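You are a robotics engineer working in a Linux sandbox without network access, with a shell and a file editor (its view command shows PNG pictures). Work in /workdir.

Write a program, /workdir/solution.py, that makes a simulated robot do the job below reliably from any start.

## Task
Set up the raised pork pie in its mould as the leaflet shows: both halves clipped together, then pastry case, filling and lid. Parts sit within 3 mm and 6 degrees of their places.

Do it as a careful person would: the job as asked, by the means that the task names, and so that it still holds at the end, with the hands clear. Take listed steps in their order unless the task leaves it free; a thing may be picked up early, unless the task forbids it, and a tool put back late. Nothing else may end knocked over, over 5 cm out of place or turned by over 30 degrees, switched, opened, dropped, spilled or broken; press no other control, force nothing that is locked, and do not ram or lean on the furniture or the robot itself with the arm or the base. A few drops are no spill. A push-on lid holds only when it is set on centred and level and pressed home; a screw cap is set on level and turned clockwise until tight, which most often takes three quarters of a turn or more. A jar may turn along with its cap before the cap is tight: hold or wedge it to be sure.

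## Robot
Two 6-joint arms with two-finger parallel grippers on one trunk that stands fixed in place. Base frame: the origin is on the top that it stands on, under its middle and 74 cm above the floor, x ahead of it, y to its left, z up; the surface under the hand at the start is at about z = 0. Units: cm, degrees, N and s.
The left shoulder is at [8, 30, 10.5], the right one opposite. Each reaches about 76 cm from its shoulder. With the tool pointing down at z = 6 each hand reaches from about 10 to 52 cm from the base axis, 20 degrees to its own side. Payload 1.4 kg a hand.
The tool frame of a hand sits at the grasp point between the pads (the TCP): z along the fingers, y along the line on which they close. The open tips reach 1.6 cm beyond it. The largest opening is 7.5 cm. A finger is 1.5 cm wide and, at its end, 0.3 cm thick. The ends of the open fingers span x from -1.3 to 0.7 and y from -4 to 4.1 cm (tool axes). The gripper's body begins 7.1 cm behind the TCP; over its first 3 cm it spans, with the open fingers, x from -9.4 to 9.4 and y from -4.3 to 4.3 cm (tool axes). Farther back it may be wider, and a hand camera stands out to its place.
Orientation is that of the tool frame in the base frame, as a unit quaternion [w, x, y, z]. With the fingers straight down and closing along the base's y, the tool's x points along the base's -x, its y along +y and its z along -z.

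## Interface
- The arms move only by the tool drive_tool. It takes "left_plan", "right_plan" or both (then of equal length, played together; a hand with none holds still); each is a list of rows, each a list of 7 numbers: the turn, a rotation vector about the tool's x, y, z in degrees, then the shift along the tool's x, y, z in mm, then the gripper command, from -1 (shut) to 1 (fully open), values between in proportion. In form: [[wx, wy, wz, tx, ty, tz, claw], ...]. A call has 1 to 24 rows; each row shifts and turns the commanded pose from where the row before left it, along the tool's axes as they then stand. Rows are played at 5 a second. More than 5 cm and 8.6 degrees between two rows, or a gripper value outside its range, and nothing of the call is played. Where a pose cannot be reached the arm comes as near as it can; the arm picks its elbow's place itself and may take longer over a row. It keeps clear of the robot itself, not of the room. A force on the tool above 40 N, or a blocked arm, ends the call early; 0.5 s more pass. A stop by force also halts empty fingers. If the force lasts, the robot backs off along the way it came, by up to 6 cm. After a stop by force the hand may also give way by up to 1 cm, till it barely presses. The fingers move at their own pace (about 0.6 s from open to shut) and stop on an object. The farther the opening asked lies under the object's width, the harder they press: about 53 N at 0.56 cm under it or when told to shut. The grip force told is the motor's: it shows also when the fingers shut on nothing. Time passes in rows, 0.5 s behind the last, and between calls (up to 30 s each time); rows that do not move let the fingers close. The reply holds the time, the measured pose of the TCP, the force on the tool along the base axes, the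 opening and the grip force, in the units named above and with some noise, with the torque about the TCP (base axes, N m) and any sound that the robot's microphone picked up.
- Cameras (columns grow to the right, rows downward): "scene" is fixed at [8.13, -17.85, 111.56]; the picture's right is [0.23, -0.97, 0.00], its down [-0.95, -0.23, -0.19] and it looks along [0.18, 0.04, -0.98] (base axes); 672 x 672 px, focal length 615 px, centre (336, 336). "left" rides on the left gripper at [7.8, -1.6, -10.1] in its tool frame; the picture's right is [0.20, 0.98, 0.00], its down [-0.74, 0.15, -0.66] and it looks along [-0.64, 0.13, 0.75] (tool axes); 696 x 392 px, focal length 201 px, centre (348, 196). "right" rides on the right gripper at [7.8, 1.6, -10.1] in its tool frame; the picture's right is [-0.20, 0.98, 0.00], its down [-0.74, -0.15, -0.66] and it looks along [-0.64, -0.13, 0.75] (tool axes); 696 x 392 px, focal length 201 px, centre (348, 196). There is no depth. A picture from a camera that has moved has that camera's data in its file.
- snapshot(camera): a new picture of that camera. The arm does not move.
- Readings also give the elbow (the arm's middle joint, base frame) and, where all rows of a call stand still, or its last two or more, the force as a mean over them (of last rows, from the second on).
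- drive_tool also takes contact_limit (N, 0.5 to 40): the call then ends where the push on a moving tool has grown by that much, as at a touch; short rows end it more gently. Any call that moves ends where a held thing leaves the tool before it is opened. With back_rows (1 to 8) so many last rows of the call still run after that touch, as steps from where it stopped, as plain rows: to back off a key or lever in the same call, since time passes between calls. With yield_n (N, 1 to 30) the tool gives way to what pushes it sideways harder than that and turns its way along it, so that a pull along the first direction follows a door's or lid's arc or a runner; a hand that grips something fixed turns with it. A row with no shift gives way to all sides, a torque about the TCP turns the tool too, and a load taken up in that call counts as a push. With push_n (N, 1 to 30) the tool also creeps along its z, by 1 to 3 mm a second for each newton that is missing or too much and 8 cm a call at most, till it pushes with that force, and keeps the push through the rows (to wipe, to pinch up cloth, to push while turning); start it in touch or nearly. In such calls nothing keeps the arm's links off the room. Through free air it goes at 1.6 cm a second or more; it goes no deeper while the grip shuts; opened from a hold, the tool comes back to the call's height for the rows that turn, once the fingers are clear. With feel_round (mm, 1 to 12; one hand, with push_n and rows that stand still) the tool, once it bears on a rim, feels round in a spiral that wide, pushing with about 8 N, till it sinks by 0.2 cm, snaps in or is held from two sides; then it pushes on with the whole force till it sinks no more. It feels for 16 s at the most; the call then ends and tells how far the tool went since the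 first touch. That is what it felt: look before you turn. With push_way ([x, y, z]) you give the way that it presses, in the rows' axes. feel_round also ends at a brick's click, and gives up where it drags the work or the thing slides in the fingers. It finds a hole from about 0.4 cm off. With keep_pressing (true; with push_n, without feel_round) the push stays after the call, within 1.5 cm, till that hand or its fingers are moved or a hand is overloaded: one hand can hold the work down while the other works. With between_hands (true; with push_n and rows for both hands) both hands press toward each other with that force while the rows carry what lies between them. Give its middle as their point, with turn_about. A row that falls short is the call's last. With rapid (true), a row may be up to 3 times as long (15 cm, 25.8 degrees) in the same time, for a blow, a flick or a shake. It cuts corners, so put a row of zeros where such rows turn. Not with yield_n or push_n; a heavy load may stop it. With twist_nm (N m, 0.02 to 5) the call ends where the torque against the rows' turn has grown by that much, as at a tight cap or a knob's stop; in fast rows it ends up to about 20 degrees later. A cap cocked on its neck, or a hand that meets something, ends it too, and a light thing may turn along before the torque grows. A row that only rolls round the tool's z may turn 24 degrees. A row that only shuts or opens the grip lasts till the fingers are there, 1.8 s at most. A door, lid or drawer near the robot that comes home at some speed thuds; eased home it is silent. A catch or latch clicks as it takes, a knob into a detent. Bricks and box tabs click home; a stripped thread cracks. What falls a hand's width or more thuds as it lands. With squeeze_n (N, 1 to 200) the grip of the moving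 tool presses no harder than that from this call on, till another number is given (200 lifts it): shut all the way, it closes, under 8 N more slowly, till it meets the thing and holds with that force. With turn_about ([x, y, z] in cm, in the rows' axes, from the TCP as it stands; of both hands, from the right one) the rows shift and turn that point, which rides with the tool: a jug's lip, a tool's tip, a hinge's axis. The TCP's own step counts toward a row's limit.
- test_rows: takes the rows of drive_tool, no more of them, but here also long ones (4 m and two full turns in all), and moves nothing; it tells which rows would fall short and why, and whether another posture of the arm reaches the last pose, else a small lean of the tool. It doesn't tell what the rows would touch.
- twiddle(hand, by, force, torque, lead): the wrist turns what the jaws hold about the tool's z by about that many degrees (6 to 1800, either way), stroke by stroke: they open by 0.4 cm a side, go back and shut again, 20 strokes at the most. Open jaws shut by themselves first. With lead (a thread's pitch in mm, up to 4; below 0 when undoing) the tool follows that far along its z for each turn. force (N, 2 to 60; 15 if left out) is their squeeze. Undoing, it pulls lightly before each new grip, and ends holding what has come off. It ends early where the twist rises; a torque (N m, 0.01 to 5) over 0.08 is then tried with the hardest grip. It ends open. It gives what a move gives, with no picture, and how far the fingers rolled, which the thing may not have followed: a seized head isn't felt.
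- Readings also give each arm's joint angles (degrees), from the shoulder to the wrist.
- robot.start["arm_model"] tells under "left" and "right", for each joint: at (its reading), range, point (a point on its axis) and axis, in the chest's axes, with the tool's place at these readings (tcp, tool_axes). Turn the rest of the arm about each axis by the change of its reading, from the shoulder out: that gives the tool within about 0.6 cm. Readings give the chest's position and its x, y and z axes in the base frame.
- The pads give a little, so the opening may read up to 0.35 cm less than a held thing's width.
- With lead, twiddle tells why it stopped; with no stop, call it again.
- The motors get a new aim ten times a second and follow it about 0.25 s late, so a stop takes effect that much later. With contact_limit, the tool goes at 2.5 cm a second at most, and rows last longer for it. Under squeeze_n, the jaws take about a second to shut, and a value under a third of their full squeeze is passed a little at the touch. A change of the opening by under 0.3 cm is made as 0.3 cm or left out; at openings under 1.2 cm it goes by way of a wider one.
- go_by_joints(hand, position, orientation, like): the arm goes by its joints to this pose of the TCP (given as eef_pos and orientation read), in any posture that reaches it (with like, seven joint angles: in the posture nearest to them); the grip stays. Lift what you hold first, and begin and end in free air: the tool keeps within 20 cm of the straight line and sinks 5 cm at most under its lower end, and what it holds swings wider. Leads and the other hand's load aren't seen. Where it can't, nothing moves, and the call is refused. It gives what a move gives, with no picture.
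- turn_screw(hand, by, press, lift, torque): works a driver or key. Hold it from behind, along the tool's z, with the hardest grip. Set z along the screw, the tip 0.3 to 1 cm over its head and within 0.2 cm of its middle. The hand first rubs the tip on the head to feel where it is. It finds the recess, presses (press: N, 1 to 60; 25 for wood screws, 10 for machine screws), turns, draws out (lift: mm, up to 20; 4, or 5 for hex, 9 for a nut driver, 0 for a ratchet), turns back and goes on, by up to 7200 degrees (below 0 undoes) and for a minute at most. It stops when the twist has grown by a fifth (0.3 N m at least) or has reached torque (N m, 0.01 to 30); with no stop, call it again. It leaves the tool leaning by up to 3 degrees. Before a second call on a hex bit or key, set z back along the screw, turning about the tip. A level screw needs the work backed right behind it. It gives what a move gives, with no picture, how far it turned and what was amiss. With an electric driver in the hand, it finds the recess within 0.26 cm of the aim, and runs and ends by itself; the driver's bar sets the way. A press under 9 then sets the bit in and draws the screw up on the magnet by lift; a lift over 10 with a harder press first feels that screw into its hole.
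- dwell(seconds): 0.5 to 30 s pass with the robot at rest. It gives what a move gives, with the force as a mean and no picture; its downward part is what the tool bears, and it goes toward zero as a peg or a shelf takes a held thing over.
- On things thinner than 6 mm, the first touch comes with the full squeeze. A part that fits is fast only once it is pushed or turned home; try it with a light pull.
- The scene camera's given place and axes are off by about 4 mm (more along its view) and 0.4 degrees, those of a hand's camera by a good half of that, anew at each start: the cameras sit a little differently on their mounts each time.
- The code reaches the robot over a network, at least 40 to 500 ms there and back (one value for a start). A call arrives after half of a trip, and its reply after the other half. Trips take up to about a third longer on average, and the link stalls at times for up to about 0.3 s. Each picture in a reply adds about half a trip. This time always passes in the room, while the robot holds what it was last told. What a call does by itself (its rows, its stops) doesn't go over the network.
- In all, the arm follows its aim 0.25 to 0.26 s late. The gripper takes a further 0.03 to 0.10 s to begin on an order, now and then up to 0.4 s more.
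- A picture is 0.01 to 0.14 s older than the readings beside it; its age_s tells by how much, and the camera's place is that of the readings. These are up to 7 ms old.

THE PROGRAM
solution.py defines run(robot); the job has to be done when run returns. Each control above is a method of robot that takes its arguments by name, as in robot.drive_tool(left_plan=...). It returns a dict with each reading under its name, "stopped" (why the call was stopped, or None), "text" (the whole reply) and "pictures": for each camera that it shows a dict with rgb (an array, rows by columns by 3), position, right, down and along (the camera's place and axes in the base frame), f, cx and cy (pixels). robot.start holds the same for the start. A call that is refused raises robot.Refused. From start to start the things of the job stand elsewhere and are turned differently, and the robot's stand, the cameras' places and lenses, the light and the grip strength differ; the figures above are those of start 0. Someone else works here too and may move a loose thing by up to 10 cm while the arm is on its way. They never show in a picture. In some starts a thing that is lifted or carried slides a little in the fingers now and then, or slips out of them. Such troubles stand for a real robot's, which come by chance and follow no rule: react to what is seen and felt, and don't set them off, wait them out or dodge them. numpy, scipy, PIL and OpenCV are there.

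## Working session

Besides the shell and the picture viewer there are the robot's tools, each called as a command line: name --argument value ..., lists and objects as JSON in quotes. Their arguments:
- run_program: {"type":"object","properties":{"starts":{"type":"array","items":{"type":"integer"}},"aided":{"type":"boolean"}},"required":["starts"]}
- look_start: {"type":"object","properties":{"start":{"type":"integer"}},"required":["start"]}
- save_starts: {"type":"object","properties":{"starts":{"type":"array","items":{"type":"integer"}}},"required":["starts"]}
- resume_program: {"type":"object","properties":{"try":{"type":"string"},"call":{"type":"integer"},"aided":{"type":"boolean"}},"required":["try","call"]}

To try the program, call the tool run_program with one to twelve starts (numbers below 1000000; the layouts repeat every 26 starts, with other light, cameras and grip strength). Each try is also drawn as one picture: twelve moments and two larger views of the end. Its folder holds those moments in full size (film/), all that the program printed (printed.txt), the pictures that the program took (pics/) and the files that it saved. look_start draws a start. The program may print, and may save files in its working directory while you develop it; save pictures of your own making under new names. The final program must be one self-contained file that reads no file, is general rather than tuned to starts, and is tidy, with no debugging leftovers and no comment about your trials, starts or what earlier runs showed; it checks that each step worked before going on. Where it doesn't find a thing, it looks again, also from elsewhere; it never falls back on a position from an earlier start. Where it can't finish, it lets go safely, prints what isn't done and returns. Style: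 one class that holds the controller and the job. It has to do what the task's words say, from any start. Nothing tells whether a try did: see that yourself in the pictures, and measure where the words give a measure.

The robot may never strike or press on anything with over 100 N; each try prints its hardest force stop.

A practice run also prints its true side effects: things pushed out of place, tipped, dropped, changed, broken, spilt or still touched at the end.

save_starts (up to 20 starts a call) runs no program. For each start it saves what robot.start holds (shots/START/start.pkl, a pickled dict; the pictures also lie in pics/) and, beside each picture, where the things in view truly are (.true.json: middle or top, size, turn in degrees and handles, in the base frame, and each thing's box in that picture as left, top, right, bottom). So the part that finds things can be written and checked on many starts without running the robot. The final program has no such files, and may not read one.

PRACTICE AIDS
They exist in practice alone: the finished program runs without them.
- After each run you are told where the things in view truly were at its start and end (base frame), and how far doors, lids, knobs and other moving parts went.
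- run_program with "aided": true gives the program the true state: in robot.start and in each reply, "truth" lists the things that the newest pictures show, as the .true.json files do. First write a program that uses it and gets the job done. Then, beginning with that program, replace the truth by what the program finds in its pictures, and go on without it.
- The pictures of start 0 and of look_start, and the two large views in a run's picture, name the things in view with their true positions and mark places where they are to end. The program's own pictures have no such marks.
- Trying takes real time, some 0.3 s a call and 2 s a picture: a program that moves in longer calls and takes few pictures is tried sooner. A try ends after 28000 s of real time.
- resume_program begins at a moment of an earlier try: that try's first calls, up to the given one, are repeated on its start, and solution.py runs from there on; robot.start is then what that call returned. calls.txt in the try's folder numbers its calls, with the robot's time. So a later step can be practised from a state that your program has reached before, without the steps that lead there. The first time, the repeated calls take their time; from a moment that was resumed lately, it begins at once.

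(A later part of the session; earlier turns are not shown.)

```bash
cd /workdir && cat src/d_see.py
```

```text
# ---------------------------------------------------------------- the job

PEGS = [shift(13, -9.5, BOARD_TOP), shift(-13, -9.5, BOARD_TOP)]  # on the board, as the clips stand
PLATE, BOSS, REST = 0.3, 0.4, 0.8  # heights of the base's plate, the boss on it and the lid's rest
LID_REST = shift(20, -0.5, BOARD_TOP + REST)
BOARD_POINTS = np.vstack([surface_points(solid(*pieces), spacing) for spacing, pieces in [
    (0.5, [block(x - 0.4, x + 0.4, -9.8, -9.2, 1.5, 3.5) for x in (-13, 13)]),
    (0.8, [block(17.5, 22.5, -2, 1, 1.5, 2.3)]),
    (0.8, [block(-28, 28, y, y + 0.01, 1.49, 1.5) for y in (-14, 14)]),
    (0.8, [block(x, x + 0.01, -14, 14, 1.49, 1.5) for x in (-28, 28)])]])
POLE_POINTS, FOOT_POINTS, LINK_POINTS = (
    surface_points(mesh, 2.0) for mesh in (POLE, FOOT, solid(block(-5.5, 5.5, -5.5, 5.5, -5, 30))))
FOODS = (CASE, FILLING, LID)
PLACES = {HALF.name: shift(z=PLATE), CLIP.name: shift(x=6.15, z=PLATE),  # on the base, or opposite
          CASE.name: shift(z=PLATE + BOSS), FILLING.name: shift(z=PLATE + BOSS + 0.6),
          LID.name: shift(z=PLATE + BOSS + 5.6 - LID.mouth)}
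BERTHS = (100, 115, 130)  # bearings at which an arm may be parked
RESTING = (0.6, 0.6, 0.03, 0.4, 0.4, 8)  # spreads of a pose: cm along and degrees about x, y, z
CLOSE = (0.3, 0.3, 0.04, 1, 1, 4)
LOOSE = (0.3, 0.3, 0.3, 4, 4, 4)
ASKEW = (1, 1, 1, 12, 12, 12)
FLAT = (0.3, 0.3, 0.01, 0.05, 0.05, 3)
TURNING = (0.3, 0.3, 0.01, 0.05, 0.05, 10)
WIDE = (0.6, 0.6, 0.01, 0.05, 0.05, 5)
SNUG = (0.04, 0.04, 0.01, 0.05, 0.05, 0.5)
FIXED = np.full(6, 1e-3)
SURE, LIKELY = 0.3, 0.37  # ratings from which a thing counts as seen: where expected, and anywhere
EXACT = (1.5, 1, 1)  # edge searches: their reach in pixels, round by round
NEAR = (3, 2, 1.5, 1, 1, 1)
FAR = (8, 6, 4, *NEAR)


class Setback(Exception):
    """A step did not work; the job looks again and goes on from what it finds."""


class PieMaker:
    """Drives the two arms and does the job."""

    def __init__(self, robot):
        self.robot = robot
        self.gains = {camera: white_balance(picture['rgb'])
                      for camera, picture in robot.start['pictures'].items()}
        self.hands = [self.new_hand(side) for side in ('right', 'left')]
        self.board = None
        self.tried_grips = []  # on the part that is next
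        self.mirages = []  # (kind, place) of what a closer look did not bear out
        self.base = Record(kind=BASE, pose=None, placed=False)
        self.parts = [Record(kind=sort, pose=None, placed=False, tries=0, doubts=0, put_in=False,
                             left_at=None, fell=None)
                      for sort in (HALF, HALF, CLIP, CLIP, CASE, FILLING, LID)]

    def new_hand(self, side):
        """An arm's state. True joints = read + offset; read joints settle at aim + sag."""
        start = self.robot.start
        hand = Record(side=side, arm=arm_geometry(start, side), offset=np.zeros(6), sag=np.zeros(6),
                      usual_sag=np.zeros(6), opening=WIDEST, part=None, sunk=False, bumped=False,
                      mounts=[], sightings=[])
        self.take_readings(hand, start)
        hand.aim, hand.berth = hand.read.copy(), self.beside_foot(hand, BERTHS[1])
        camera = view_of(start['pictures'][side], self.gains[side])
        hand.mount = hand.given_mount = inv(hand.pose) @ camera.pose
        self.calibrate_mount(hand, camera)
        return hand

    def other(self, hand):
        return self.hands[hand is self.hands[0]]

    def take_readings(self, hand, reply):
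        pose, orientation = frame(reply[hand.side + '_eef_pos']), reply[hand.side + '_orientation']
        pose[:3, :3] = Rotation.from_quat(np.roll(orientation, -1)).as_matrix()
        hand.read = joints_for(hand.arm, pose)
        hand.pose = tool_at(hand.arm, hand.read + hand.offset)
        hand.width = reply[hand.side + '_gripper_width']

    # ------------------------------------------------------------ seeing

    def snapshot(self, camera):
        return view_of(self.robot.snapshot(camera=camera)['pictures'][camera], self.gains[camera])

    def ground(self, points):
        """Height of the table, the board, the lid's rest or the base under each point."""
        heights = BOARD_TOP * (np.abs(apply(inv(self.board), points)[..., :2]) < (28, 14)).all(-1)
        on_rest = apply(inv(self.board @ LID_REST), points)[..., :2]
        heights += REST * (np.abs(on_rest) < (2.5, 1.5)).all(-1)
        if self.base.pose is not None:
            on_base = apply(inv(self.base.pose), points)[..., :2]
            heights += PLATE * (np.abs(on_base) < (8, 4.5)).all(-1)
            heights += BOSS * (norm(on_base / (4.3, 2.9)) < 1)
        return heights

    def standing(self, leave_out=()):
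        """The parts that are known and not in a hand."""
        return [part for part in [self.base] + self.parts if part.pose is not None
                and not any(part is other for other in [*leave_out, *(h.part for h in self.hands)])]

    def robot_covers(self, looking=None):
        """Rough shapes of the arms and the camera's pole, for what they hide."""
        covers = [(POLE, np.eye(4))]
        for hand in self.hands:
            pieces = self.arm_covers(hand, hand.read + hand.offset)
            covers += pieces[:3] if hand is looking else pieces
        return covers

    def arm_covers(self, hand, joints):
        upper, fore, _, tool = links_at(hand.arm, joints)
        foot = frame(hand.arm.foot)
        return ([(FOOT_PLATE, foot), (FOOT, foot), (UPPER_ARM, upper), (FOREARM, fore)]
                + [(mesh, tool @ at) for mesh, at in self.hand_covers(hand)])

    @staticmethod
    def hand_covers(hand):
        return [(HAND_COVER, np.eye(4))] + [(cover, shift(y=side * (hand.width / 2 - 0.05)))
                                            for side, cover in FINGER_COVERS.items()]

    def focus(self, view, parts):
        """Lets all but these parts count as hiding what is behind them."""
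        view.blockers = view.covers + [(part.kind.mesh, part.pose) for part in self.standing(parts)]
        view.mask = None

    def find_board(self, view):
        """The red board's pose from a picture, or None."""
        red = cv2.morphologyEx((is_red(view.image) > 0.9).astype(np.uint8), cv2.MORPH_OPEN,
                               np.ones((7, 7)))
        count, labels, stats, _ = cv2.connectedComponentsWithStats(red)
        if count < 2:
            return None
        areas = stats[1:, cv2.CC_STAT_AREA]
        rows, columns = np.nonzero(np.isin(labels, 1 + np.flatnonzero(areas > 0.06 * areas.max())))
        rays = np.c_[(np.c_[columns, rows] - view.centre) / view.focal, np.ones(len(rows))]
        rays = rays @ view.pose[:3, :3].T
        points = view.pose[:3, 3] + rays * (BOARD_TOP - view.pose[2, 3]) / rays[:, 2:]
        centre, size, angle = cv2.minAreaRect(points[:, :2].astype(np.float32))
        angle = (angle + 90 * (size[0] < size[1])) % 180 - 180
        guesses = [frame((*centre, 0), (0, 0, angle + turn)) @ shift(x, y) for turn in (0, -4, 4)
                   for x in (0, max(size) / 2 - 28, 28 - max(size) / 2)
                   for y in (0, min(size) / 2 - 14, 14 - min(size) / 2)]
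        bodies = [body(BOARD_ROUGH, guess, (3, 3, 1, 0.3, 0.3, 5)) for guess in guesses]
        for one in bodies:
            fit(view, [one], (8, 6, 4, 3, 2, 1.5))
        best = max(bodies, key=lambda one: one.support)
        return levelled(best.pose, 0) if best.support > 0.25 else None

    def register(self, view, unsure):
        """Corrects the camera's pose by the board; gives the board's fit."""
        self.focus(view, [self.base] if self.base.pose is not None else [])
        reaches = np.maximum(2.5, unsure * np.array([16, 12, 9, 6, 4, 3]))
        fit(view, [body(BOARD_ROUGH, self.board, FIXED)], reaches, view.camera)
        board = body(BOARD, self.board, FIXED)
        fit(view, [board], (2, 1.5, 1), view.camera)
        return board

    def pin_down(self, view):
        """The board's long edges leave the camera free along them; the mould pins it down."""
        marks = [self.base] + [part for part in self.parts if part.placed]
        self.focus(view, marks)
        found, tries = view.pose, []
        for along in np.arange(-3, 3.1, 0.6):
            view.pose = view.camera.pose = frame(along * self.board[:3, 0]) @ found
            bodies = [body(part.kind.mesh, part.pose, SNUG) for part in marks]
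            bodies.append(body(BOARD, self.board, FIXED))
            fit(view, bodies, (4, 2.5, 1.5, 1), view.camera)
            merit = sum((one.agreement - 0.25).sum() for one in bodies)
            tries.append((merit - 3 * apart(found, view.pose)[0] ** 2, view.pose))
        view.pose = view.camera.pose = max(tries, key=lambda entry: entry[0])[1]

    def follow(self, view, parts, doubt, searches):
        """Fits parts along with the board and the camera, by the best of some edge searches."""
        self.focus(view, parts)
        start, tries = view.pose, []
        for reaches in searches:
            view.pose = view.camera.pose = start
            bodies = [body(part.kind.mesh, part.pose, doubt) for part in parts]
            bodies.append(body(BOARD, self.board, FIXED))
            fit(view, bodies, reaches, view.camera)
            tries.append((sum(one.support for one in bodies), view.pose, bodies))
        _, view.pose, bodies = max(tries, key=lambda entry: entry[0])
        view.camera.pose = view.pose
        for part, found in zip(parts, bodies):
            part.support, part.shown = found.support, found.shown
            if found.support > 0.25 and found.shown > 0.12:
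                self.relocate(part, found.pose)

    def relocate(self, part, pose):
        """Notes a new pose of a thing. What is on the base goes with it."""
        if part is self.base and part.pose is not None:
            for other in self.standing([part]):
                if other.placed or self.is_down(other):
                    other.pose = pose @ inv(part.pose) @ other.pose
        part.pose = pose

    def scene_view(self, anew=False):
        view = self.snapshot('scene')
        view.blockers = view.covers = self.robot_covers()
        if anew:
            board = self.find_board(view)
            if board is None:
                raise Setback('the board is not in sight')
            self.board = board
        view.camera = body(BOARD, view.pose, (0.7, 0.7, 0.7, 0.5, 0.5, 0.5), view.pose)
        self.register(view, 0.4)
        return view

    def at_rest(self, sort, pose):
        """Where a thing that is let down at this pose comes to rest."""
        if sort is BASE:
            return levelled(pose, BOARD_TOP)
        for turn in range(5):
            if is_flat(pose):
                pose = laid_flat(pose, apply(pose, sort.centre))
            points = apply(pose, sort.points)
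            ground = self.ground(points)
            lifts = ground - points[:, 2]
            pose = shift(z=lifts.max()) @ pose
            if turn == 4 or (is_flat(pose) and np.ptp(ground) == 0):
                break
            centre = apply(pose, sort.centre)
            planes = ConvexHull(np.c_[points[:, :2] - centre[:2], lifts][lifts > lifts.max() - 2],
                                qhull_options='QJ').equations
            planes = planes[planes[:, 2] > 0.8]
            normal = planes[np.argmin(-planes[:, 3] / planes[:, 2]), :3] if len(planes) else UP
            if normal[2] > 0.9999:
                break
            pose = swung(pose, centre, UP, normal)
        return pose @ sort.flips[-1] if pose[2, 2] < -0.5 else pose

    def resting_fit(self, view, sort, guesses, wary=False):
        """The best fit of a resting thing near one of the guesses, also tipped over the edge.

        A wary fit gives nothing for what has been taken for that thing in vain before.
        """
        def rated(pose, doubt, reach):
            found = rated_fit(view, sort, pose, doubt, reach)
            found.rating *= not (wary and self.is_mirage(sort, found.pose))
            return found

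        poses = []
        for guess in guesses:
            centre = apply(guess, sort.centre)
            flat = laid_flat(guess, centre)
            place = apply(inv(self.board), centre)[:2]
            outward = self.board[:3, :2] @ (np.sign(place) * (np.abs(place) > (26.5, 12.5)))
            for start in (flat, guess, frame(outward) @ flat, frame(-outward) @ flat):
                pose = self.at_rest(sort, start)
                if all(np.dot(apart(pose, other), (2, 0.25)) > 1 for other in poses):
                    poses.append(pose)
        fits = sorted((rated(pose, RESTING, 0.7) for pose in poses), key=lambda one: -one.rating)
        poses = [self.at_rest(sort, found.pose) for found in fits[:3]]
        return max((rated(pose, FLAT if is_flat(pose) else CLOSE, 0.35) for pose in poses),
                   key=lambda one: one.rating)

    def search(self, view, part, centre, radius):
        """Looks for a part all round a point; gives its best fit, or None."""
        spots = apply(self.board, [(3.625 * x, 3.75 * y, 0) for x in range(-14, 15)
                                   for y in range(-8, 5)])
        spots = spots[(spots[:, 0] > 8) & (np.abs(spots - centre)[:, :2] < radius + 2).all(1)]
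        spots[:, 2] = self.ground(spots)
        self.focus(view, [part])
        spots = spots[in_sight(view, spots + (0, 0, 3), view.covers)]
        if not len(spots):
            return None
        floors = [(BOARD_ROUGH, self.board)]
        if part is not self.base and self.base.pose is not None:
            floors += [(PLATE_MESH, self.base.pose), (BOSS_MESH, self.base.pose)]
        known = [(mesh, pose) for mesh, pose in view.blockers if mesh is not PLATE_MESH]
        view.mask, best, wary = unexplained(view, known, floors), None, radius > 20
        for spacing in (3.6, 1.2):
            guesses = likely_poses(view, part.kind, spots, spacing, self.at_rest,
                                   8 if radius > 8 else 4)
            if wary:
                guesses = [pose for pose in guesses if not self.is_mirage(part.kind, pose)]
            if not guesses:
                break
            found = self.resting_fit(view, part.kind, guesses, wary)
            best = found if not best or found.rating > best.rating else best
            if best.rating > 0.55:
                break
            spots = np.vstack([apply(pose, part.kind.centre) + square_grid(1.2, 1.2)
                               for pose in guesses[:3 if radius > 8 else 1]])
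            spots[:, 2] = self.ground(spots)
        return best

    def is_mirage(self, sort, pose):
        return any(other is sort and norm(apply(pose, sort.centre) - place) < 3
                   for other, place in self.mirages)

    def first_guess(self, part):
        """Where the board has a place for a part, else None."""
        if part.kind is CLIP:
            return self.board @ PEGS[part is self.parts[3]]
        if part.kind is LID:
            return self.board @ LID_REST
        return self.board @ shift(z=BOARD_TOP) if part.kind is BASE else None

    def take_stock(self, view):
        """Checks everything in a picture, and searches for what is missing."""
        loose = [part for part in [self.base] + self.to_do()[::-1]
                 if not self.is_down(part) and not any(part is hand.part for hand in self.hands)]
        missing = []
        for part in loose:
            guess = part.pose if part.pose is not None else self.first_guess(part)
            self.focus(view, [part])
            found = guess is not None and rated_fit(view, part.kind, guess, RESTING, 0.4)
            if found and found.rating >= SURE:
                if part.pose is None or apart(part.pose, found.pose)[0] > 0.8:
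                    self.relocate(part, found.pose)
            elif part.pose is None or found.shown > 0.7:
                missing.append(part)
                if part is not self.base:
                    part.pose = None
        for part in missing:
            found = self.search(view, part, self.board[:3, 3], 44)
            if found and found.rating >= LIKELY:
                self.relocate(part, found.pose)
        for part in self.unlocked(HALF, CLIP, CASE, LID):
            if part.doubts < 2:
                self.check_stay(view, part)

    def check_stay(self, view, part):
        """Has a placed part looked at again if it shows better somewhere else."""
        self.focus(view, [part])
        here = rated_fit(view, part.kind, part.pose, FLAT, 0.2)
        if here.support > 0.55 or here.shown < 0.18:
            return
        stray = self.search(view, part, part.pose[:3, 3], 14)
        if (stray and stray.rating > max(0.4, 1.2 * here.support)
                and norm(apply(stray.pose - part.pose, part.kind.centre)) > 1):
            print(f'The {part.kind.name} seems to have left its place.')
            part.placed, part.doubts = False, part.doubts + 1

    def look(self, hand, *stages):
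        """Takes a picture from a hand, and updates the hand and what it holds.

        Each stage, given as (parts, doubt, searches), then updates the poses of those parts.
        """
        view = self.snapshot(hand.side)
        view.pose = hand.pose @ hand.mount
        view.covers = self.robot_covers(looking=hand)
        if hand.part is None and hand.width > 5 and len(hand.mounts) < 5:
            self.calibrate_mount(hand, view)
        view.riders = [(mesh, inv(hand.mount) @ at) for mesh, at in self.hand_covers(hand)]
        if hand.part:
            self.check_hold(hand, view)
            view.riders.append((hand.mesh, inv(hand.mount) @ hand.hold))
        moved = np.abs(hand.read - hand.sightings[-1][0]).max() if hand.sightings else math.inf
        unsure = 0.25 + 0.75 * ramp(moved, 3, 40)
        view.camera = body(BOARD, view.pose, unsure * np.array([1, 1, 1, 3.5, 3.5, 3.5]),
                           hand.pose @ shift(z=-13))
        support = self.register(view, unsure).support
        if unsure > 0.5 and self.is_over_base(hand.pose, 11):
            self.pin_down(view)
        for parts, doubt, searches in stages:
            if parts:
                self.follow(view, parts, doubt, searches)
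        self.locate(hand, view.pose @ inv(hand.mount))
        if support > SURE:
            self.learn_errors(hand)
        return view

    @staticmethod
    def learn_errors(hand):
        """Notes how the readings are off in this posture, to foresee that in others."""
        arm = hand.arm
        error = (hand.pose - tool_at(arm, hand.read))[:3, 3]
        hand.sightings.append((hand.read, hand.offset, error))
        arm.stretch = span_at(arm, hand.read + hand.offset) - span_at(arm, hand.read)
        arm.bias = joints_for(arm, hand.pose, arm.stretch) - hand.read

    def is_over_base(self, pose, radius):
        return self.base.pose is not None and norm((pose - self.base.pose)[:2, 3]) < radius

    @staticmethod
    def locate(hand, pose):
        """Notes where the tool truly is."""
        hand.pose, hand.offset = pose, joints_for(hand.arm, pose) - hand.read

    def watch_mould(self, hand, anew=False):
        """Looks from a hand at the base, and at the halves and the case if they are on it."""
        self.look(hand, ([self.base], WIDE, [NEAR, FAR]) if anew else ([self.base], FLAT, [NEAR]),
                  ([self.base] + self.placed(HALF) + self.placed(CASE), SNUG, [EXACT]))

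    @staticmethod
    def on_its_own(part):
        """The stage of a look that follows one loose part."""
        return [part], FLAT if is_flat(part.pose) else CLOSE, [NEAR, FAR]

    def calibrate_mount(self, hand, view):
        """Finds where the camera sits on the hand from the outlines of the open fingers."""
        view.pose = hand.mount
        fingers = [body(FINGERS[side], shift(y=side * hand.width / 2), FIXED)
                   for side in (1, -1)]
        view.blockers = [(HAND_COVER, shift(z=1.9))]
        fit(view, fingers, (4, 3, 2, 1.5, 1, 1),
            body(BOARD, hand.given_mount, (0.2, 0.15, 0.4, 0.1, 0.1, 0.1), view.pose, view.pose))
        if min(finger.support for finger in fingers) > (0.4 if hand.mounts else 0.3):
            hand.mounts.append(view.pose[:3, 3])
            hand.mount = hand.given_mount.copy()
            hand.mount[:3, 3] = np.median(hand.mounts, axis=0)
        view.pose = hand.pose @ hand.mount

    def check_hold(self, hand, view):
        """Measures how the part sits in the fingers, where it may have twisted or slid down."""
        sort, pads = hand.part.kind, hand.pose @ shift(x=-0.5, z=0.8)
        view.blockers = [(part.kind.mesh, part.pose) for part in self.standing()]
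        if sort.squeeze < 10:
            ratio = (hand.width + 0.08) / hand.grip.width
            hand.mesh = squashed(sort.mesh, hand.grasp[1, :3], ratio)

        def attempt(origin, drop=0.0, swing=0.0, roll=0.0, twist=(0, 0, 0)):
            slide = frame(-drop * self.way_out(hand.pose)) @ pads @ spin(y=swing) @ inv(pads)
            slide = turned_about(slide, pads[:3, 3], roll * self.way_out(hand.pose))
            held = body(hand.mesh, slide @ origin.guess, sort.play, pads,
                        start=pads @ spin(*twist) @ inv(pads) @ slide @ origin.pose)
            fit(view, [held], (2.5, 1.5, 1, 1))
            held.slip = origin.slip + abs(drop) + abs(swing) / 4 + abs(roll) / 8
            strain = rotvec(inv(pads) @ held.pose @ inv(held.guess) @ pads) / sort.play[3:]
            telling = 0.15 + ramp(np.abs(held.rates[:, 2]), 1, 6)
            held.merit = (telling @ (held.agreement - 0.2) * (0.93 if held.slip else 1)
                          - 0.8 * held.slip - 0.3 * strain @ strain)
            return held

        def best(origin, changes):
            return max([origin] + [attempt(origin, **change) for change in changes],
                       key=lambda held: held.merit)

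        drops = [dict(drop=drop) for drop in (-0.3, 0.25, -0.6, 0.5, 0.75, 1, 1.25, 1.5, 1.8)]
        twists = [dict(twist=way * turn) for turn in np.diag(sort.play[3:]) for way in (1.3, -1.3)]
        if sort in (CASE, FILLING):
            twists += [dict(roll=-5.5), dict(roll=5.5)]
        held = attempt(Record(guess=hand.pose @ hand.grasp, pose=hand.pose @ hand.hold, slip=0))
        held = best(held, twists if hand.sunk else twists + drops)
        if (hand.bumped or held.slip) and not hand.sunk and sort is not FILLING:
            held = best(held, [dict(swing=swing, drop=drop) for swing in (-12, -8, -4, 4, 8, 12)
                               for drop in (0, -0.3)])
        held = best(held, twists if hand.sunk else twists + drops[:2])
        hand.support = held.support
        if held.support > 0.2:
            hand.hold, hand.grasp = inv(hand.pose) @ held.pose, inv(hand.pose) @ held.guess

    def is_near_place(self, part, limits):
        return (part is not self.base and part.pose is not None and self.base.pose is not None
                and np.less(self.misfit(part), limits).all())

    def is_at_mould(self, part):
        return self.is_near_place(part, (6, 45) if part.kind in FOODS else (3, 25))

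    def is_down(self, part):
        """Whether a part has gone into its place, even if it is a little off."""
        return self.is_near_place(part, (0.7, 10))

    def seated_fit(self, view, part):
        """The best fit of a part that is half hidden in its place, or perched above it."""
        sort, place = part.kind, self.place_near(part.kind, part.pose)

        def best(starts, doubt, reach):
            fits = [rated_fit(view, sort, start, doubt, reach) for start in starts]
            return max(fits, key=lambda one: one.support * one.tinted * min(one.shown, 0.35))

        starts = [place @ shift(*by) for by in ((0, 0), (0.3, 0), (-0.3, 0), (0, 0.3), (0, -0.3))]
        starts += [place @ spin(z=yaw) for yaw in (-7, 7) if sort in (CASE, FILLING)]
        down = best([levelled(part.pose, place[2, 3]), *starts], FLAT, 0.2)
        if sort not in FOODS and down.support < 0.5 and down.shown > 0.25:
            outward = (0, 0.5, 0) if sort is HALF else (0.5, 0, 0)
            starts = [place @ frame(aside + outward, (0, 0, yaw)) for aside in square_grid(1, 0.5)
                      for yaw in (-12, -6, 0, 6, 12)]
            astray = best(starts, FLAT, 0.2)
            down = astray if astray.support > 1.28 * down.support and astray.shown > 0.35 else down
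        starts = [shift(z=up) @ down.pose for up in (0.7, 1.5, 2.5)]
        perched = best([part.pose, *starts], LOOSE, 0.4)
        found = perched if perched.support > max(1.3 * down.support, 0.42) else down
        found.rating = (found.support + sort.allowance) * found.tinted ** 2
        if sort is FILLING and found is down:
            for case in self.placed(CASE):
                on_the_rim = tint_share(view, is_meat, apply(case.pose, oval(4.2, 2.8, 5.6)))
                found.rating *= ramp(on_the_rim, 0.45, 0.22)
        return found

    @staticmethod
    def askew_fit(view, sort, pose, height):
        """A good fit of a thing that is caught on something up to so high over a pose; or None."""
        middle = apply(pose, sort.mesh.middle)
        starts = [frame(aside + up * UP) @ turned_about(pose, middle, turn)
                  for aside in square_grid(1.5, 1.5) for up in np.arange(1, height + 1.1, 1.4)
                  for turn in square_grid(18, 18)]
        for doubt, reach, count in ((ASKEW, 0.9, 16), (ASKEW, 0.7, 5), (LOOSE, 0.4, 1)):
            fits = sorted((rated_fit(view, sort, start, doubt, reach) for start in starts),
                          key=lambda found: -found.rating)
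            starts = [found.pose for found in fits[:count]]
        return fits[0] if fits[0].rating > 0.4 else None

    def facing_fit(self, view, part, pose):
        """The best fit of a clip, whose outline is much the same however it is turned."""
        known = self.first_guess(part) if part.left_at is None else part.left_at

        def merit(found):
            gap, angle = apart(known, found.pose)
            return found.support + clip_looks(view, found.pose) + 0.15 * (gap < 1 and angle < 15)

        turns = range(0, 360, 90)
        if abs(pose[2, 2]) > 0.7:
            turns = heading(known) - heading(pose) + np.arange(0, 360, 20)
        poses = [set_on(CLIP.mesh, pose @ end @ spin(z=turn), lowest(CLIP.mesh, pose))
                 for end in (np.eye(4), shift(z=5.6) @ spin(y=180)) for turn in turns]
        return max((rated_fit(view, CLIP, other, TURNING, 0.3) for other in poses), key=merit)

    def inspect(self, hand, part):
        """Finds a part in a close picture, also if it has been moved or has fallen."""
        sort = part.kind
        at_mould = self.is_at_mould(part) and (part.put_in or sort is not HALF)
        view = self.look(hand, ([self.base] if at_mould else [], FLAT, [NEAR, FAR]))
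        self.focus(view, [part])
        found = first = (self.seated_fit(view, part) if at_mould
                         else self.resting_fit(view, sort, [part.pose]))
        searches = [(0.5, lambda: self.search(view, part, part.pose[:3, 3], 3)),
                    (0.4, lambda: rated_fit(view, sort, part.pose, LOOSE, 0.6)),
                    (0.5, lambda: at_mould and sort in FOODS and self.askew_fit(
                        view, sort, self.place_near(sort, part.pose), sort.mouth)),
                    (0.4, lambda: self.search(view, part, part.pose[:3, 3], 12)),
                    (0.4, lambda: not at_mould and self.askew_fit(view, sort, found.pose, 0))]
        for enough, search in searches:
            other = found.rating < enough and search()
            if other and other.rating > 1.15 * found.rating:
                found = other
        if found.rating < SURE or self.is_taken(part, found.pose):
            self.give_up_on(part, 'is not where it was')
        part.pose = found.pose
        if found is not first or not at_mould:
            if sort is CLIP:
                part.pose = self.facing_fit(view, part, part.pose).pose
            self.follow(view, *self.on_its_own(part))
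            self.locate(hand, view.pose @ inv(hand.mount))
        return view

    def is_taken(self, part, pose):
        """Whether what is seen at this pose is the part's twin."""
        return any(norm(apply(pose - twin.pose, part.kind.centre)) < 1
                   for twin in self.standing([part]) if twin.kind is part.kind)

    def give_up_on(self, part, reason, *guesses):
        """Drops what was taken for a part, so that the next search looks elsewhere first."""
        for pose in (part.pose, *guesses):
            self.mirages.append((part.kind, apply(pose, part.kind.centre)))
        part.pose = None
        raise Setback(f'the {part.kind.name} {reason}')
```

```bash
cd /workdir && ls runs | tail -40 | tr '\n' ' '; echo; ls runs/061_start2013; head -c 2500 runs/061_start2013/calls.txt; cat dev/x_text.py; cat stub.py; cat dev/harness.py | head -150
```

```text
058_start2005 058_start2006 058_start2007 058_start2008 058_start2009 058_start2010 058_start2011 059_start197 060_start197 061_start2012 061_start2013 061_start2014 061_start2015 061_start2016 061_start2017 061_start2018 061_start2019 061_start2020 061_start2021 061_start2022 061_start2023 062_start2019 063_start2019 064_start2019 065_start2019 066_start2019 067_start2013 068_start2013 069_start2018 070_start2018 071_start2013 071_start245 072_start2013 073_start2013 074_start2013 075_start2013 076_start2013 077_start2013 078_start2013 079_start2013 
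calls.txt
film.png
printed.txt
solution.py
1 0.2 s snapshot
2 6.5 s drive_tool
3 10.4 s drive_tool
4 15.9 s drive_tool
5 18.9 s drive_tool
6 19.1 s snapshot
7 19.9 s snapshot
8 55.5 s drive_tool
9 61.1 s drive_tool
10 66.5 s drive_tool
11 66.7 s snapshot
12 73.1 s drive_tool
13 73.2 s snapshot
14 76.5 s drive_tool
15 76.6 s snapshot
16 79.6 s drive_tool
17 79.8 s snapshot
18 82.4 s drive_tool
19 85.7 s drive_tool
20 85.8 s snapshot
21 90.6 s drive_tool
22 90.8 s snapshot
23 93.2 s drive_tool
24 93.3 s snapshot
25 98.0 s drive_tool
26 98.1 s snapshot
27 101.1 s drive_tool
28 104.0 s drive_tool
29 106.9 s drive_tool
30 107.1 s snapshot
31 109.7 s drive_tool
32 109.8 s snapshot
33 112.0 s drive_tool
34 112.2 s snapshot
35 114.4 s drive_tool
36 114.5 s snapshot
37 116.8 s drive_tool
38 116.9 s snapshot
39 120.2 s drive_tool
40 123.0 s drive_tool
41 125.9 s drive_tool
42 126.0 s snapshot
43 128.1 s drive_tool
44 128.2 s snapshot
45 131.6 s drive_tool
46 134.1 s drive_tool
47 136.7 s drive_tool
48 139.6 s drive_tool
49 139.8 s snapshot
50 142.9 s drive_tool
51 143.1 s snapshot
52 146.1 s drive_tool
53 146.2 s snapshot
54 148.8 s drive_tool
55 150.3 s drive_tool
56 153.9 s drive_tool
57 154.1 s snapshot
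58 165.6 s drive_tool
59 171.1 s drive_tool
60 175.1 s drive_tool
61 175.3 s snapshot
62 181.0 s drive_tool
63 186.4 s drive_tool
64 188.7 s drive_tool
65 188.9 s snapshot
66 196.1 s drive_tool
67 201.6 s drive_tool
68 204.5 s drive_tool
69 204.7 s snapshot
70 210.4 s drive_tool
71 215.9 s drive_tool
72 218.4 s drive_tool
73 218.5 s snapshot
74 226.2 s drive_tool
75 226.3 s snapshot
76 230.0 s drive_tool
77 230.1 s snapshot
78 233.7 s drive_tool
79 239.2 s drive_tool
80 244.7 s drive_tool
81 248.1 s drive_tool
82 248.3 s snapshot
83 254.0 s drive_tool
84 259.5 s drive_tool
85 262.5 s drive_tool
86 262.7 s snapshot
87 282.7 s drive_tool
88 288.2 s drive_tool
89 293.7 s drive_tool
90 296.1 s drive_tool
91 296.3 s snapshot
92 315.1 s drive_tool
93 320.7 s drive_tool
94 323.8 s drive_tool
95 329.6 s drive_tool
96 335.0 s drive_tool
97 336.4 s drive_tool
98 336.6 s snapshot
99 343.1 s drive_tool
100 348.6 s drive_tool
101 351.2 s drive_tool
102 351.4 s snapshot
103 358.7 s drive_tool
104 364.5 s drive_tool
105 369.9 s drive_tool
106 372.8 s drive_tool
107 372.9 s snapshot
108 394.0 s drive_tool
109 399.4 s drive_tool
110 404.9 s drive_tool
111 406.8 s drive_tool
112 406.9 s snapshot
113 414.6 s drive_tool
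114 414.8 s snapshot
115 418.0 s drive_tool
116 418.1 s snapshot
117 421.6 s drive_tool
118 427.2 s drive_tdef run(robot):
    r = robot.start
    print(r['right_eef_pos'], r['right_joint angles'], [l for l in r['text'].split('\n') if not l.startswith(('left_','right_','chest','clock','right joints','left joints'))])
import sys
sys.path.insert(0,'/workdir/dev')
import harness
def run(robot): harness.go(robot)
"""dev only: records replies, logs what the controller does, saves overlays."""
import pickle,traceback,time,os,zlib,json
from dbg import *
import pie
class Rec:
    def __init__(s,robot):s.r=robot;s.start=robot.start;s.Refused=robot.Refused;s.drop=None;s.calls=[];s.truth=robot.start.get('truth');s.last=robot.start
    def __getattr__(s,n):
        def f(**k):
            key=[q for q in k if q.endswith('_plan')]
            drop=n=='drive_tool' and s.drop is not None and s.drop[0]-len(k[key[0]])<=0
            if n=='drive_tool' and s.drop is not None:
                s.drop[0]-=len(k[key[0]])
                if drop:
                    for row in k[key[0]][-3:]:row[6]=s.drop[1]
                    s.drop=None
            r=getattr(s.r,n)(**k)
            if drop:r=dict(r);r['stopped']='injected: the held thing left the tool'
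            s.calls.append((n,k,r));s.truth=r.get('truth') or s.truth
            if 'clock' in r:s.last=r
            return r
        return f
class Replay:
    class Refused(Exception):pass
    def __init__(s,path):s.start,s.log=pickle.load(open(path,'rb'));s.i=0
    def __getattr__(s,n):
        def f(**k):
            if s.i>=len(s.log):raise SystemExit('end of log')
            m,k0,r=s.log[s.i];s.i+=1
            if m!=n or k.get('camera')!=k0.get('camera'):raise SystemExit(f'diverged at {s.i}')
            return r
        return f
def f6(T):return '[%.2f %.2f %.2f|%.1f %.1f %.1f]'%(*T[:3,3],*rotvec(T))
def nm(p):return p.kind.name.split()[1]
class Dev(pie.PieMaker):
    def __init__(s,robot,out='.'):
        s.out=out;s.f=open(out+'/dev.log','w');s.depth=0;s.n=0;s.states=[];os.makedirs(out+'/ov',exist_ok=True);super().__init__(robot);s.cfg=json.load(open('/workdir/dev/inject.json'));s.rng=np.random.default_rng(zlib.crc32(robot.start['pictures']['scene']['rgb'].tobytes()))
    def say(s,*a):print('%3d'%len(s.robot.calls),' '*s.depth,*a,file=s.f,flush=True)
    def save(s,v,items,text):
        v=pie.Record(**{**vars(v),'mask':None});k=len(s.robot.calls);cv2.imwrite(f'{s.out}/ov/{k:03d}.jpg',draw(v,items,2,None,f'{k} {text}')[...,::-1],[1,92])
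    def look(s,hand,*stages):
        before=hand.pose;s.view=None;watched=[p for ps,*_ in stages for p in ps];g=hand.part and hand.grasp
        try:return super().look(hand,*stages)
        finally:
            v=s.view;t=f'look {hand.side[0]} fix {norm(hand.pose[:3,3]-before[:3,3]):.2f} brd {s.bs:.2f}';T=s.robot.truth
            def err(kind,pose):
                e=T and vs_truth(s,pie.Record(kind=kind,pose=pose),T)
                return ' e(%.1f %.1f %.1f %.0f %d/%d)'%(*e[0],e[1],*e[2]) if e else ''
            items=[(BOARD,s.board,(0,255,255))]+[(p.kind.mesh,p.pose) for p in watched if p.pose is not None]
            if hand.part:
                t+=f' held {hand.support:.2f} at {f6(inv(s.base.pose)@hand.pose@hand.hold)}{err(hand.part.kind,hand.pose@hand.hold)} Fz{s.robot.last[hand.side+"_force"][2]}';items.append((hand.mesh,hand.pose@hand.hold,(0,0,255)))
                if hand.grasp is not g:t+=' SLID'+f6(hand.grasp@inv(g)) if sum(apart(hand.grasp,g))>.02 else ''
            for p in watched:
                if p.pose is None:continue
                q=inv(s.base.pose if p.placed else s.board)@p.pose
                t+=f' {nm(p)} {getattr(p,"support",0):.2f}/{getattr(p,"shown",0):.1f}[%.2f %.2f %.1f]'%(*q[:2,3],heading(q))+(err(p.kind,p.pose) if not hand.part and p is watched[-1] else '')
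            s.say(t)
            if v is not None:s.save(v,items,'')
            s.states.append(dict(call=len(s.robot.calls),side=hand.side,cam=hand.pose@hand.mount,tool=hand.pose,width=hand.width,board=s.board,held=hand.part and (nm(hand.part),hand.pose@hand.hold),grasp=g,parts=[(nm(p),p.pose,p.placed) for p in s.standing()]))
    def snapshot(s,c):s.view=super().snapshot(c);return s.view
    bs=0
    def register(s,*a,**k):r=super().register(*a,**k);s.bs=r.support;return r
    def inspect(s,hand,part):
        r=super().inspect(hand,part);e=s.robot.truth and vs_truth(s,part,s.robot.truth)
        s.say('inspect',nm(part),'%.2f'%s.rating,f6(inv(s.board)@part.pose),'e(%.1f %.1f %.1f %.0f %d/%d)'%(*e[0],e[1],*e[2]) if e else '');s.save(s.view,[(BOARD,s.board,(0,255,255)),(part.kind.mesh,part.pose)],'inspect');return r
    def seated_fit(s,v,p):r=super().seated_fit(v,p);s.rating=r.rating;p.support=r.support;return r
    def resting_fit(s,*a):r=super().resting_fit(*a);s.rating=r.rating;return r
    def check_unmoved(s,v,p):
        super().check_unmoved(v,p);s.say(' unmoved' if p.placed else 'DOUBT moved',nm(p),'s%.2f'%p.support,f6(inv(s.base.pose)@p.pose))
    def take_stock(s,v):
        super().take_stock(v);t=[]
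        for p in [s.base]+s.parts:
            if p.placed or any(p is h.part for h in s.hands):continue
            e=p.pose is not None and s.robot.truth and vs_truth(s,p,s.robot.truth)
            if p.pose is None:t.append(nm(p)+' MISSING')
            elif e and (norm(e[0])>1.4 or abs(e[1])>8 or abs(e[2][0]-e[2][1])>9):t.append(f'{nm(p)} off {e[0].round(0)} {e[1]:.0f} {e[2]}')
        s.say('stock',*t);s.save(v,[(BOARD,s.board,(0,255,255))]+[(p.kind.mesh,p.pose) for p in s.standing()],'stock')
    def choose_take(s,part):
        t=super().choose_take(part)
        if not t:s.say('take',nm(part),'NONE');return t
        s.say('take',nm(part),t.hand.side,'%.1f'%t.cost,f6(t.on_part@POINTING_DOWN),'TRUE-UP' if t.truing else 'aside' if t.seat is None else '',joints_for(t.hand.arm,part.pose@t.on_part).round());return t
    def nudge(s,hand,turn,*a,**k):
        r=hand.read;super().nudge(hand,turn,*a,**k);s.say(' nudge',' '.join('J%d %.2f(%+.2f)'%(i+1,turn[i],hand.read[i]-r[i]-turn[i]) for i in range(6) if turn[i] or abs(hand.read[i]-r[i])>.15))
    def glide(s,hand,*goals,**k):
        super().glide(hand,*goals,**k);s.say(' glide',hand.side[0],len(goals),goals[-1][:3,3].round(),'miss',hand.pose[:3,3]-goals[-1][:3,3])
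    def set_fingers(s,hand,o,*a,**k):
        super().set_fingers(hand,o,*a,**k);s.say('fingers',round(o,2),'->',hand.width,s.robot.last[hand.side+'_grasp_force'],'N')
    def pinch_rim(s,hand,turns,twist=0):
        s.say('PINCH',np.round(turns),'tw %.0f'%twist,f6(inv(s.base.pose)@s.parts[5].pose),f6(inv(s.base.pose)@s.parts[4].pose),'TRUE',true_on_base(s.robot.truth));super().pinch_rim(hand,turns,twist)
    def back_off(s):
        import sys;s.setbacks+=1;e=sys.exc_info()[1];s.say('SETBACK',e,'' if e is None or isinstance(e,Setback) else 'BUG '+traceback.format_exc());super().back_off()
    def check_stay(s,v,part):
        super().check_stay(v,part)
        if not part.placed:s.say('DOUBT stay',nm(part))
    def is_seated(s,part):
        r=super().is_seated(part)
        if s.is_at_mould(part):s.say('SEATED',nm(part),part.placed,'s%.2f'%getattr(part,'support',0),'%.2f %.1f'%s.misfit(part),f6(inv(s.base.pose)@part.pose),'TRUE',true_on_base(s.robot.truth))
        return r
    def sweep(s,hand,stops):
        k=hand.part and nm(hand.part)
        if k and s.cfg.get(k) and tilt(hand.pose@hand.hold)<30 and hand.grip.rest is None and any(hand.grip is g for g in hand.part.kind.grips):
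            s.cfg[k]-=1;s.inject=s.rng.uniform(*s.cfg.get('frac',(.3,1)))
        super().sweep(hand,stops)
    inject=0
    def step(s):
        if s.setbacks>=s.cfg.get('max',7):raise SystemExit('too many setbacks')
        if s.cfg.get('until') and s.to_do() and nm(s.next_part())==s.cfg['until']:raise SystemExit('far enough')
        super().step()
    setbacks=0
    def hunt(s,part):
        s.say('HUNT',nm(part));s.setbacks+=2;super().hunt(part)
    def facing_fit(s,v,part,pose):
        r=super().facing_fit(v,part,pose);s.say(' facing','x',r.pose[:3,0].round(1),'z',r.pose[:3,2].round(1),'s%.2f'%r.support);return r
    def play(s,hand,aims,**k):
        if s.inject:
            aims=aims[:max(4,int(len(aims)*s.inject))];s.say('INJECT',nm(hand.part),'%.2f'%s.inject);s.inject=0;s.setbacks-=1
            if len(aims)%24 in(1,2):aims=aims[:-2]
            s.robot.drop=[len(aims),min(1,(hand.grip.width+1.5)/3.75-1)]
            try:super().play(hand,aims,**k)
            finally:hand.aim=np.clip(aims[-1],JOINT_LOW+1,JOINT_HIGH-1)
        super().play(hand,aims,**k)
        for line in s.robot.last['text'].split('\n'):
            if any(w in line.lower() for w in('sound','heard','microphone','short','click','thud')):s.say('!!',line[:200])
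def go(robot,out='.',main=None):
    r=Rec(robot);m=Dev(r,out)
    try:main(m) if main else m.run()
    except BaseException as e:
        m.say(traceback.format_exc());print('FAILED',repr(e)[:300])
    finally:
        if not isinstance(robot,Replay):pickle.dump((r.start,r.calls),open(out+'/calls.pkl','wb'))
        pickle.dump(m.states,open(out+'/states.pkl','wb'))
```

```bash
cd /workdir && head -30 runs/061_start2013/printed.txt; head -40 runs/071_start2013/dev.log | cut -c1-200; for r in 072 073 074 075 076 077 078 079; do echo == $r; head -c 700 runs/${r}_start2013/printed.txt; echo; done
```

```text
The mould half is 0.3 cm and 0 degrees off its place.
Setback: the mould half is not where it was.
Setback: the mould half cannot be reached.
Setback: something is in the way.
Setback: the mould half cannot be reached.
Setback: the mould half is not where it was.
Setback: the mould half is not where it was.
Setback: the mould half cannot be reached.
Setback: the mould half cannot be reached.
Setback: the mould half cannot be reached.
Setback: the mould half is not in sight.
Setback: the mould half cannot be reached.
Setback: the mould half cannot be reached.
Setback: the mould half cannot be reached.
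Setback: the mould half cannot be reached.
Setback: the mould half cannot be reached.
Setback: the mould half cannot be reached.
Setback: the mould half cannot be reached.
Setback: the mould half cannot be reached.
Setback: the mould half is not in sight.
Setback: the mould half cannot be reached.
Not in place: mould half, mould clip, mould clip, pastry case, pork filling, pastry lid.
  3   glide r 3 [-11. -51.  17.] miss [ 0.1  -0.02 -0.02]
  5   glide l 3 [ 1. 57. 17.] miss [ 0.05 -0.01  0.02]
  7  stock
  7  take half right 11.5 [0.68 3.20 4.58|15.7 -0.0 179.3]  [ 51.  18.  98.  57.  -6. -38.]
 10   glide r 3 [28. -4. 12.] miss [0.08 0.01 0.01]
 11  look r fix 1.64 brd 0.84
 11  inspect half 0.45 [-19.07 -3.45 1.50|0.0 0.0 -0.1] e(0.0 0.1 0.0 -0 0/0)
 11  take half right 11.6 [0.68 3.20 4.58|15.7 -0.0 179.3]  [ 51.  18.  97.  57.  -6. -38.]
 12   glide r 1 [29. -3.  9.] miss [-0.13 -0.16 -0.37]
 13  look r fix 0.12 brd 0.85 half 0.36/0.9[-18.84 -3.44 -1.2] e(0.0 -0.2 -0.0 -1 0/0)
 14   glide r 1 [29. -4.  6.] miss [ 0.09 -0.03  0.11]
 15  look r fix 0.11 brd 0.86 half 0.38/0.8[-19.00 -3.34 -0.8] e(0.1 -0.0 0.0 -1 0/0)
 16   nudge J2 0.27(-0.34) J3 0.00(+0.32) J4 -0.42(-0.06)
 17  look r fix 0.07 brd 0.87 half 0.37/0.8[-18.98 -3.38 -0.6] e(0.1 -0.0 0.0 -1 0/0)
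 18  fingers 0 -> 0.25 53.0 N
 19   glide r 1 [29. -4.  9.] miss [ 0.07 -0.09 -0.27]
 20  look r fix 0.09 brd 0.88 held 0.37 at [-18.96 -3.30 2.66|-0.6 -0.1 -0.7] e(-0.0 -0.0 -0.0 -1 1/2) Fz-1.1
 21   glide r 1 [ 33. -23.  13.] miss [-0.05 -0.09 -0.1 ]
 22  look r fix 0.52 brd 0.86 held 0.43 at [-0.35 0.77 6.51|-1.3 -0.3 -0.1] e(0.1 -0.1 -0.0 -0 1/1) Fz-0.4 base 0.74/0.6[0.06 -0.02 0.2] base 0.74/0.6[0.06 -0.02 0.2]
 23   glide r 1 [ 33. -23.  13.] miss [ 0.1  -0.1   0.01]
 24  look r fix 0.07 brd 0.86 held 0.44 at [0.08 1.15 6.67|0.1 -0.0 0.3] e(0.1 -0.1 -0.0 0 0/0) Fz-0.6 base 0.75/0.6[0.06 -0.02 0.2] base 0.75/0.6[0.06 -0.02 0.2]
 25   glide r 1 [ 33. -23.   7.] miss [-0.14  0.14  0.06]
 26  look r fix 0.08 brd 0.87 held 0.48 at [-0.11 0.71 0.91|1.0 1.8 0.6] e(0.0 -0.1 -0.1 1 2/1) Fz0.2 base 0.68/0.6[0.02 -0.04 -0.0] base 0.68/0.6[0.02 -0.04 -0.0]
 27   nudge J1 1.35(-0.04) J4 -0.27(-0.00) J5 2.24(-0.34) J6 1.51(-0.02)
 28  look r fix 0.03 brd 0.87 held 0.44 at [-0.13 0.80 0.88|2.6 -1.4 -0.1] e(0.0 -0.0 -0.1 -0 3/2) Fz-1.1 base 0.70/0.6[0.08 -0.02 0.0] base 0.70/0.6[0.08 -0.02 0.0]
 29   nudge J1 -1.40(-0.04) J4 0.27(-0.23) J5 -1.61(+0.40) J6 -1.60(+0.35)
 30  look r fix 0.04 brd 0.87 held 0.49 at [0.12 0.83 0.90|1.3 1.2 0.4] e(0.0 -0.1 0.0 0 2/1) Fz-0.7 base 0.68/0.6[0.05 -0.03 -0.1] base 0.68/0.6[0.05 -0.03 -0.1]
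 31   nudge J1 1.25(+0.04) J5 1.35(-0.28) J6 0.82(+0.11)
 32  look r fix 0.04 brd 0.88 held 0.49 at [-0.02 0.71 0.89|1.4 0.2 0.4] e(-0.0 -0.1 0.0 0 1/2) Fz-0.1 base 0.71/0.6[0.04 -0.04 0.0] base 0.71/0.6[0.04 -0.04 0.0]
 33   nudge J2 2.06(-0.86)
 34   nudge J1 0.00(-0.16) J2 -0.47(+0.00) J3 0.00(-0.16) J4 0.00(+0.20) J6 0.00(-0.28)
 35   nudge J1 0.00(+0.17) J4 1.06(-0.18) J5 -0.55(+0.20) J6 0.59(-0.24)
 36  look r fix 0.06 brd 0.88 held 0.49 at [0.05 0.00 0.66|-0.7 -0.3 0.5] e(-0.0 -0.1 -0.1 0 1/1) Fz-0.7 base 0.68/0.6[0.05 -0.02 -0.1] base 0.68/0.6[0.05 -0.02 -0.1]
 37   nudge J2 0.87(-0.30)
 38  fingers 1.45 -> 1.45 0.0 N
 39   glide r 1 [ 32. -23.  11.] miss [0.1  0.03 0.17]
 40  look r fix 0.06 brd 0.84 base 0.68/0.7[0.04 -0.03 0.1] e(-0.0 -0.0 -0.1 0 0/0)
 40  inspect half 0.53 [0.11 -0.03 1.81|-0.0 0.1 0.4] e(0.1 -0.1 0.0 0 0/0)
 40  SEATED half True s0.43 0.06 0.4 [0.07 0.01 0.30|0.0 -0.0 0.4] TRUE hal(0 -0.05 0.0 0/0)
 43   glide r 3 [-11. -51.  17.] miss [ 0.02 -0.08  0.04]
== 072

== 073

== 074

== 075

== 076

== 077
[28.48, -3.67, 12.18] [50.9, 16.8, 0.0, 84.9, 70.7, 83.6, -38.5] []

== 078
[33.13, -21.43, 12.62] [17.5, -2.3, 0.0, 105.5, 68.4, 75.7, -72.7] []

== 079
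[32.84, -21.77, 7.01] [17.3, -4.4, 0.0, 120.6, 52.6, 76.3, -72.8] []
```

resume_program --try "061_start2013" --call 27

```text
start 2013: the program ran to its end; ended at 101 s after 0 calls; force stops 0; side effects: gm half0 is still touched; picture: runs/080_start2013/film.png
truly, at the start (base frame, cm): mould half middle [27.2, -3.0, 4.1], turned -90.0 degrees; mould half middle [42.9, -18.6, 4.1], turned 95.0 degrees; mould clip middle [19.5, -9.0, 4.3], turned -90.0 degrees; mould clip middle [19.5, -35.0, 4.3], turned -90.0 degrees; pastry case middle [38.2, -38.2, 4.3], turned 165.0 degrees; pork filling middle [15.7, -42.1, 3.6], turned 149.0 degrees; pastry lid middle [28.5, -42.0, 3.7], turned -90.0 degrees; mould base middle [29.0, -22.0, 1.9], turned -90.0 degrees; red prep board middle [29.0, -22.0, 1.8], turned -90.0 degrees
truly, at the end (base frame, cm): mould half middle [31.5, -22.0, 4.8], turned -90.0 degrees; mould half middle [42.9, -18.6, 4.1], turned 94.0 degrees; mould clip middle [19.5, -9.0, 4.3], turned -90.0 degrees; mould clip middle [19.5, -35.0, 4.3], turned -90.0 degrees; pastry case middle [38.2, -38.2, 4.3], turned 165.0 degrees; pork filling middle [15.7, -42.1, 3.6], turned 149.0 degrees; pastry lid middle [28.5, -42.0, 3.7], turned -90.0 degrees; mould base middle [29.0, -22.0, 1.9], turned -90.0 degrees; red prep board middle [29.0, -22.0, 1.8], turned -90.0 degrees; pork pie leaflet middle [57.3, -24.9, 13.3], turned -93.0 degrees
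[32.97, -21.84, 6.79] [17.5, -3.8, 0.0, 120.6, 52.2, 76.9, -72.5] []
```

resume_program --try "061_start2013" --call 28

```text
start 2013: the program ran to its end; ended at 104 s after 0 calls; force stops 0; side effects: gm half0 is still touched; picture: runs/081_start2013/film.png
truly, at the start (base frame, cm): mould half middle [27.2, -3.0, 4.1], turned -90.0 degrees; mould half middle [42.9, -18.6, 4.1], turned 95.0 degrees; mould clip middle [19.5, -9.0, 4.3], turned -90.0 degrees; mould clip middle [19.5, -35.0, 4.3], turned -90.0 degrees; pastry case middle [38.2, -38.2, 4.3], turned 165.0 degrees; pork filling middle [15.7, -42.1, 3.6], turned 149.0 degrees; pastry lid middle [28.5, -42.0, 3.7], turned -90.0 degrees; mould base middle [29.0, -22.0, 1.9], turned -90.0 degrees; red prep board middle [29.0, -22.0, 1.8], turned -90.0 degrees
truly, at the end (base frame, cm): mould half middle [31.7, -22.1, 4.7], turned -90.0 degrees; mould half middle [42.9, -18.6, 4.1], turned 94.0 degrees; mould clip middle [19.5, -9.0, 4.3], turned -90.0 degrees; mould clip middle [19.5, -35.0, 4.3], turned -90.0 degrees; pastry case middle [38.2, -38.2, 4.3], turned 165.0 degrees; pork filling middle [15.7, -42.1, 3.6], turned 149.0 degrees; pastry lid middle [28.5, -42.0, 3.7], turned -90.0 degrees; mould base middle [29.0, -22.0, 1.9], turned -90.0 degrees; red prep board middle [29.0, -22.0, 1.8], turned -90.0 degrees; pork pie leaflet middle [57.3, -24.9, 13.3], turned -93.0 degrees
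[33.25, -21.97, 6.76] [17.2, -3.5, 0.0, 120.4, 51.9, 77.2, -72.7] []
```

resume_program --try "061_start2013" --call 29

```text
start 2013: the program ran to its end; ended at 107 s after 0 calls; force stops 0; side effects: gm half0 is still touched; picture: runs/082_start2013/film.png
truly, at the start (base frame, cm): mould half middle [27.2, -3.0, 4.1], turned -90.0 degrees; mould half middle [42.9, -18.6, 4.1], turned 95.0 degrees; mould clip middle [19.5, -9.0, 4.3], turned -90.0 degrees; mould clip middle [19.5, -35.0, 4.3], turned -90.0 degrees; pastry case middle [38.2, -38.2, 4.3], turned 165.0 degrees; pork filling middle [15.7, -42.1, 3.6], turned 149.0 degrees; pastry lid middle [28.5, -42.0, 3.7], turned -90.0 degrees; mould base middle [29.0, -22.0, 1.9], turned -90.0 degrees; red prep board middle [29.0, -22.0, 1.8], turned -90.0 degrees
truly, at the end (base frame, cm): mould half middle [31.7, -22.0, 4.7], turned -90.0 degrees; mould half middle [42.9, -18.6, 4.1], turned 94.0 degrees; mould clip middle [19.5, -9.0, 4.3], turned -90.0 degrees; mould clip middle [19.5, -35.0, 4.3], turned -90.0 degrees; pastry case middle [38.2, -38.2, 4.3], turned 165.0 degrees; pork filling middle [15.7, -42.1, 3.6], turned 149.0 degrees; pastry lid middle [28.5, -42.0, 3.7], turned -90.0 degrees; mould base middle [29.0, -22.0, 1.9], turned -90.0 degrees; red prep board middle [29.0, -22.0, 1.8], turned -90.0 degrees; pork pie leaflet middle [57.3, -24.9, 13.3], turned -93.0 degrees
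[33.19, -21.84, 6.7] [17.5, -3.2, 0.0, 120.2, 52.2, 77.1, -72.6] []
```

resume_program --try "061_start2013" --call 31

```text
start 2013: the program ran to its end; ended at 110 s after 0 calls; force stops 0; side effects: gm half0 is still touched; picture: runs/083_start2013/film.png
truly, at the start (base frame, cm): mould half middle [27.2, -3.0, 4.1], turned -90.0 degrees; mould half middle [42.9, -18.6, 4.1], turned 95.0 degrees; mould clip middle [19.5, -9.0, 4.3], turned -90.0 degrees; mould clip middle [19.5, -35.0, 4.3], turned -90.0 degrees; pastry case middle [38.2, -38.2, 4.3], turned 165.0 degrees; pork filling middle [15.7, -42.1, 3.6], turned 149.0 degrees; pastry lid middle [28.5, -42.0, 3.7], turned -90.0 degrees; mould base middle [29.0, -22.0, 1.9], turned -90.0 degrees; red prep board middle [29.0, -22.0, 1.8], turned -90.0 degrees
truly, at the end (base frame, cm): mould half middle [31.6, -22.1, 4.8], turned -90.0 degrees; mould half middle [42.9, -18.6, 4.1], turned 94.0 degrees; mould clip middle [19.5, -9.0, 4.3], turned -90.0 degrees; mould clip middle [19.5, -35.0, 4.3], turned -90.0 degrees; pastry case middle [38.2, -38.2, 4.3], turned 165.0 degrees; pork filling middle [15.7, -42.1, 3.6], turned 149.0 degrees; pastry lid middle [28.5, -42.0, 3.7], turned -90.0 degrees; mould base middle [29.0, -22.0, 1.9], turned -90.0 degrees; red prep board middle [29.0, -22.0, 1.8], turned -90.0 degrees; pork pie leaflet middle [57.3, -24.9, 13.3], turned -93.0 degrees
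[33.06, -21.92, 6.88] [17.5, -4.9, 0.0, 121.6, 51.0, 77.3, -72.7] []
```

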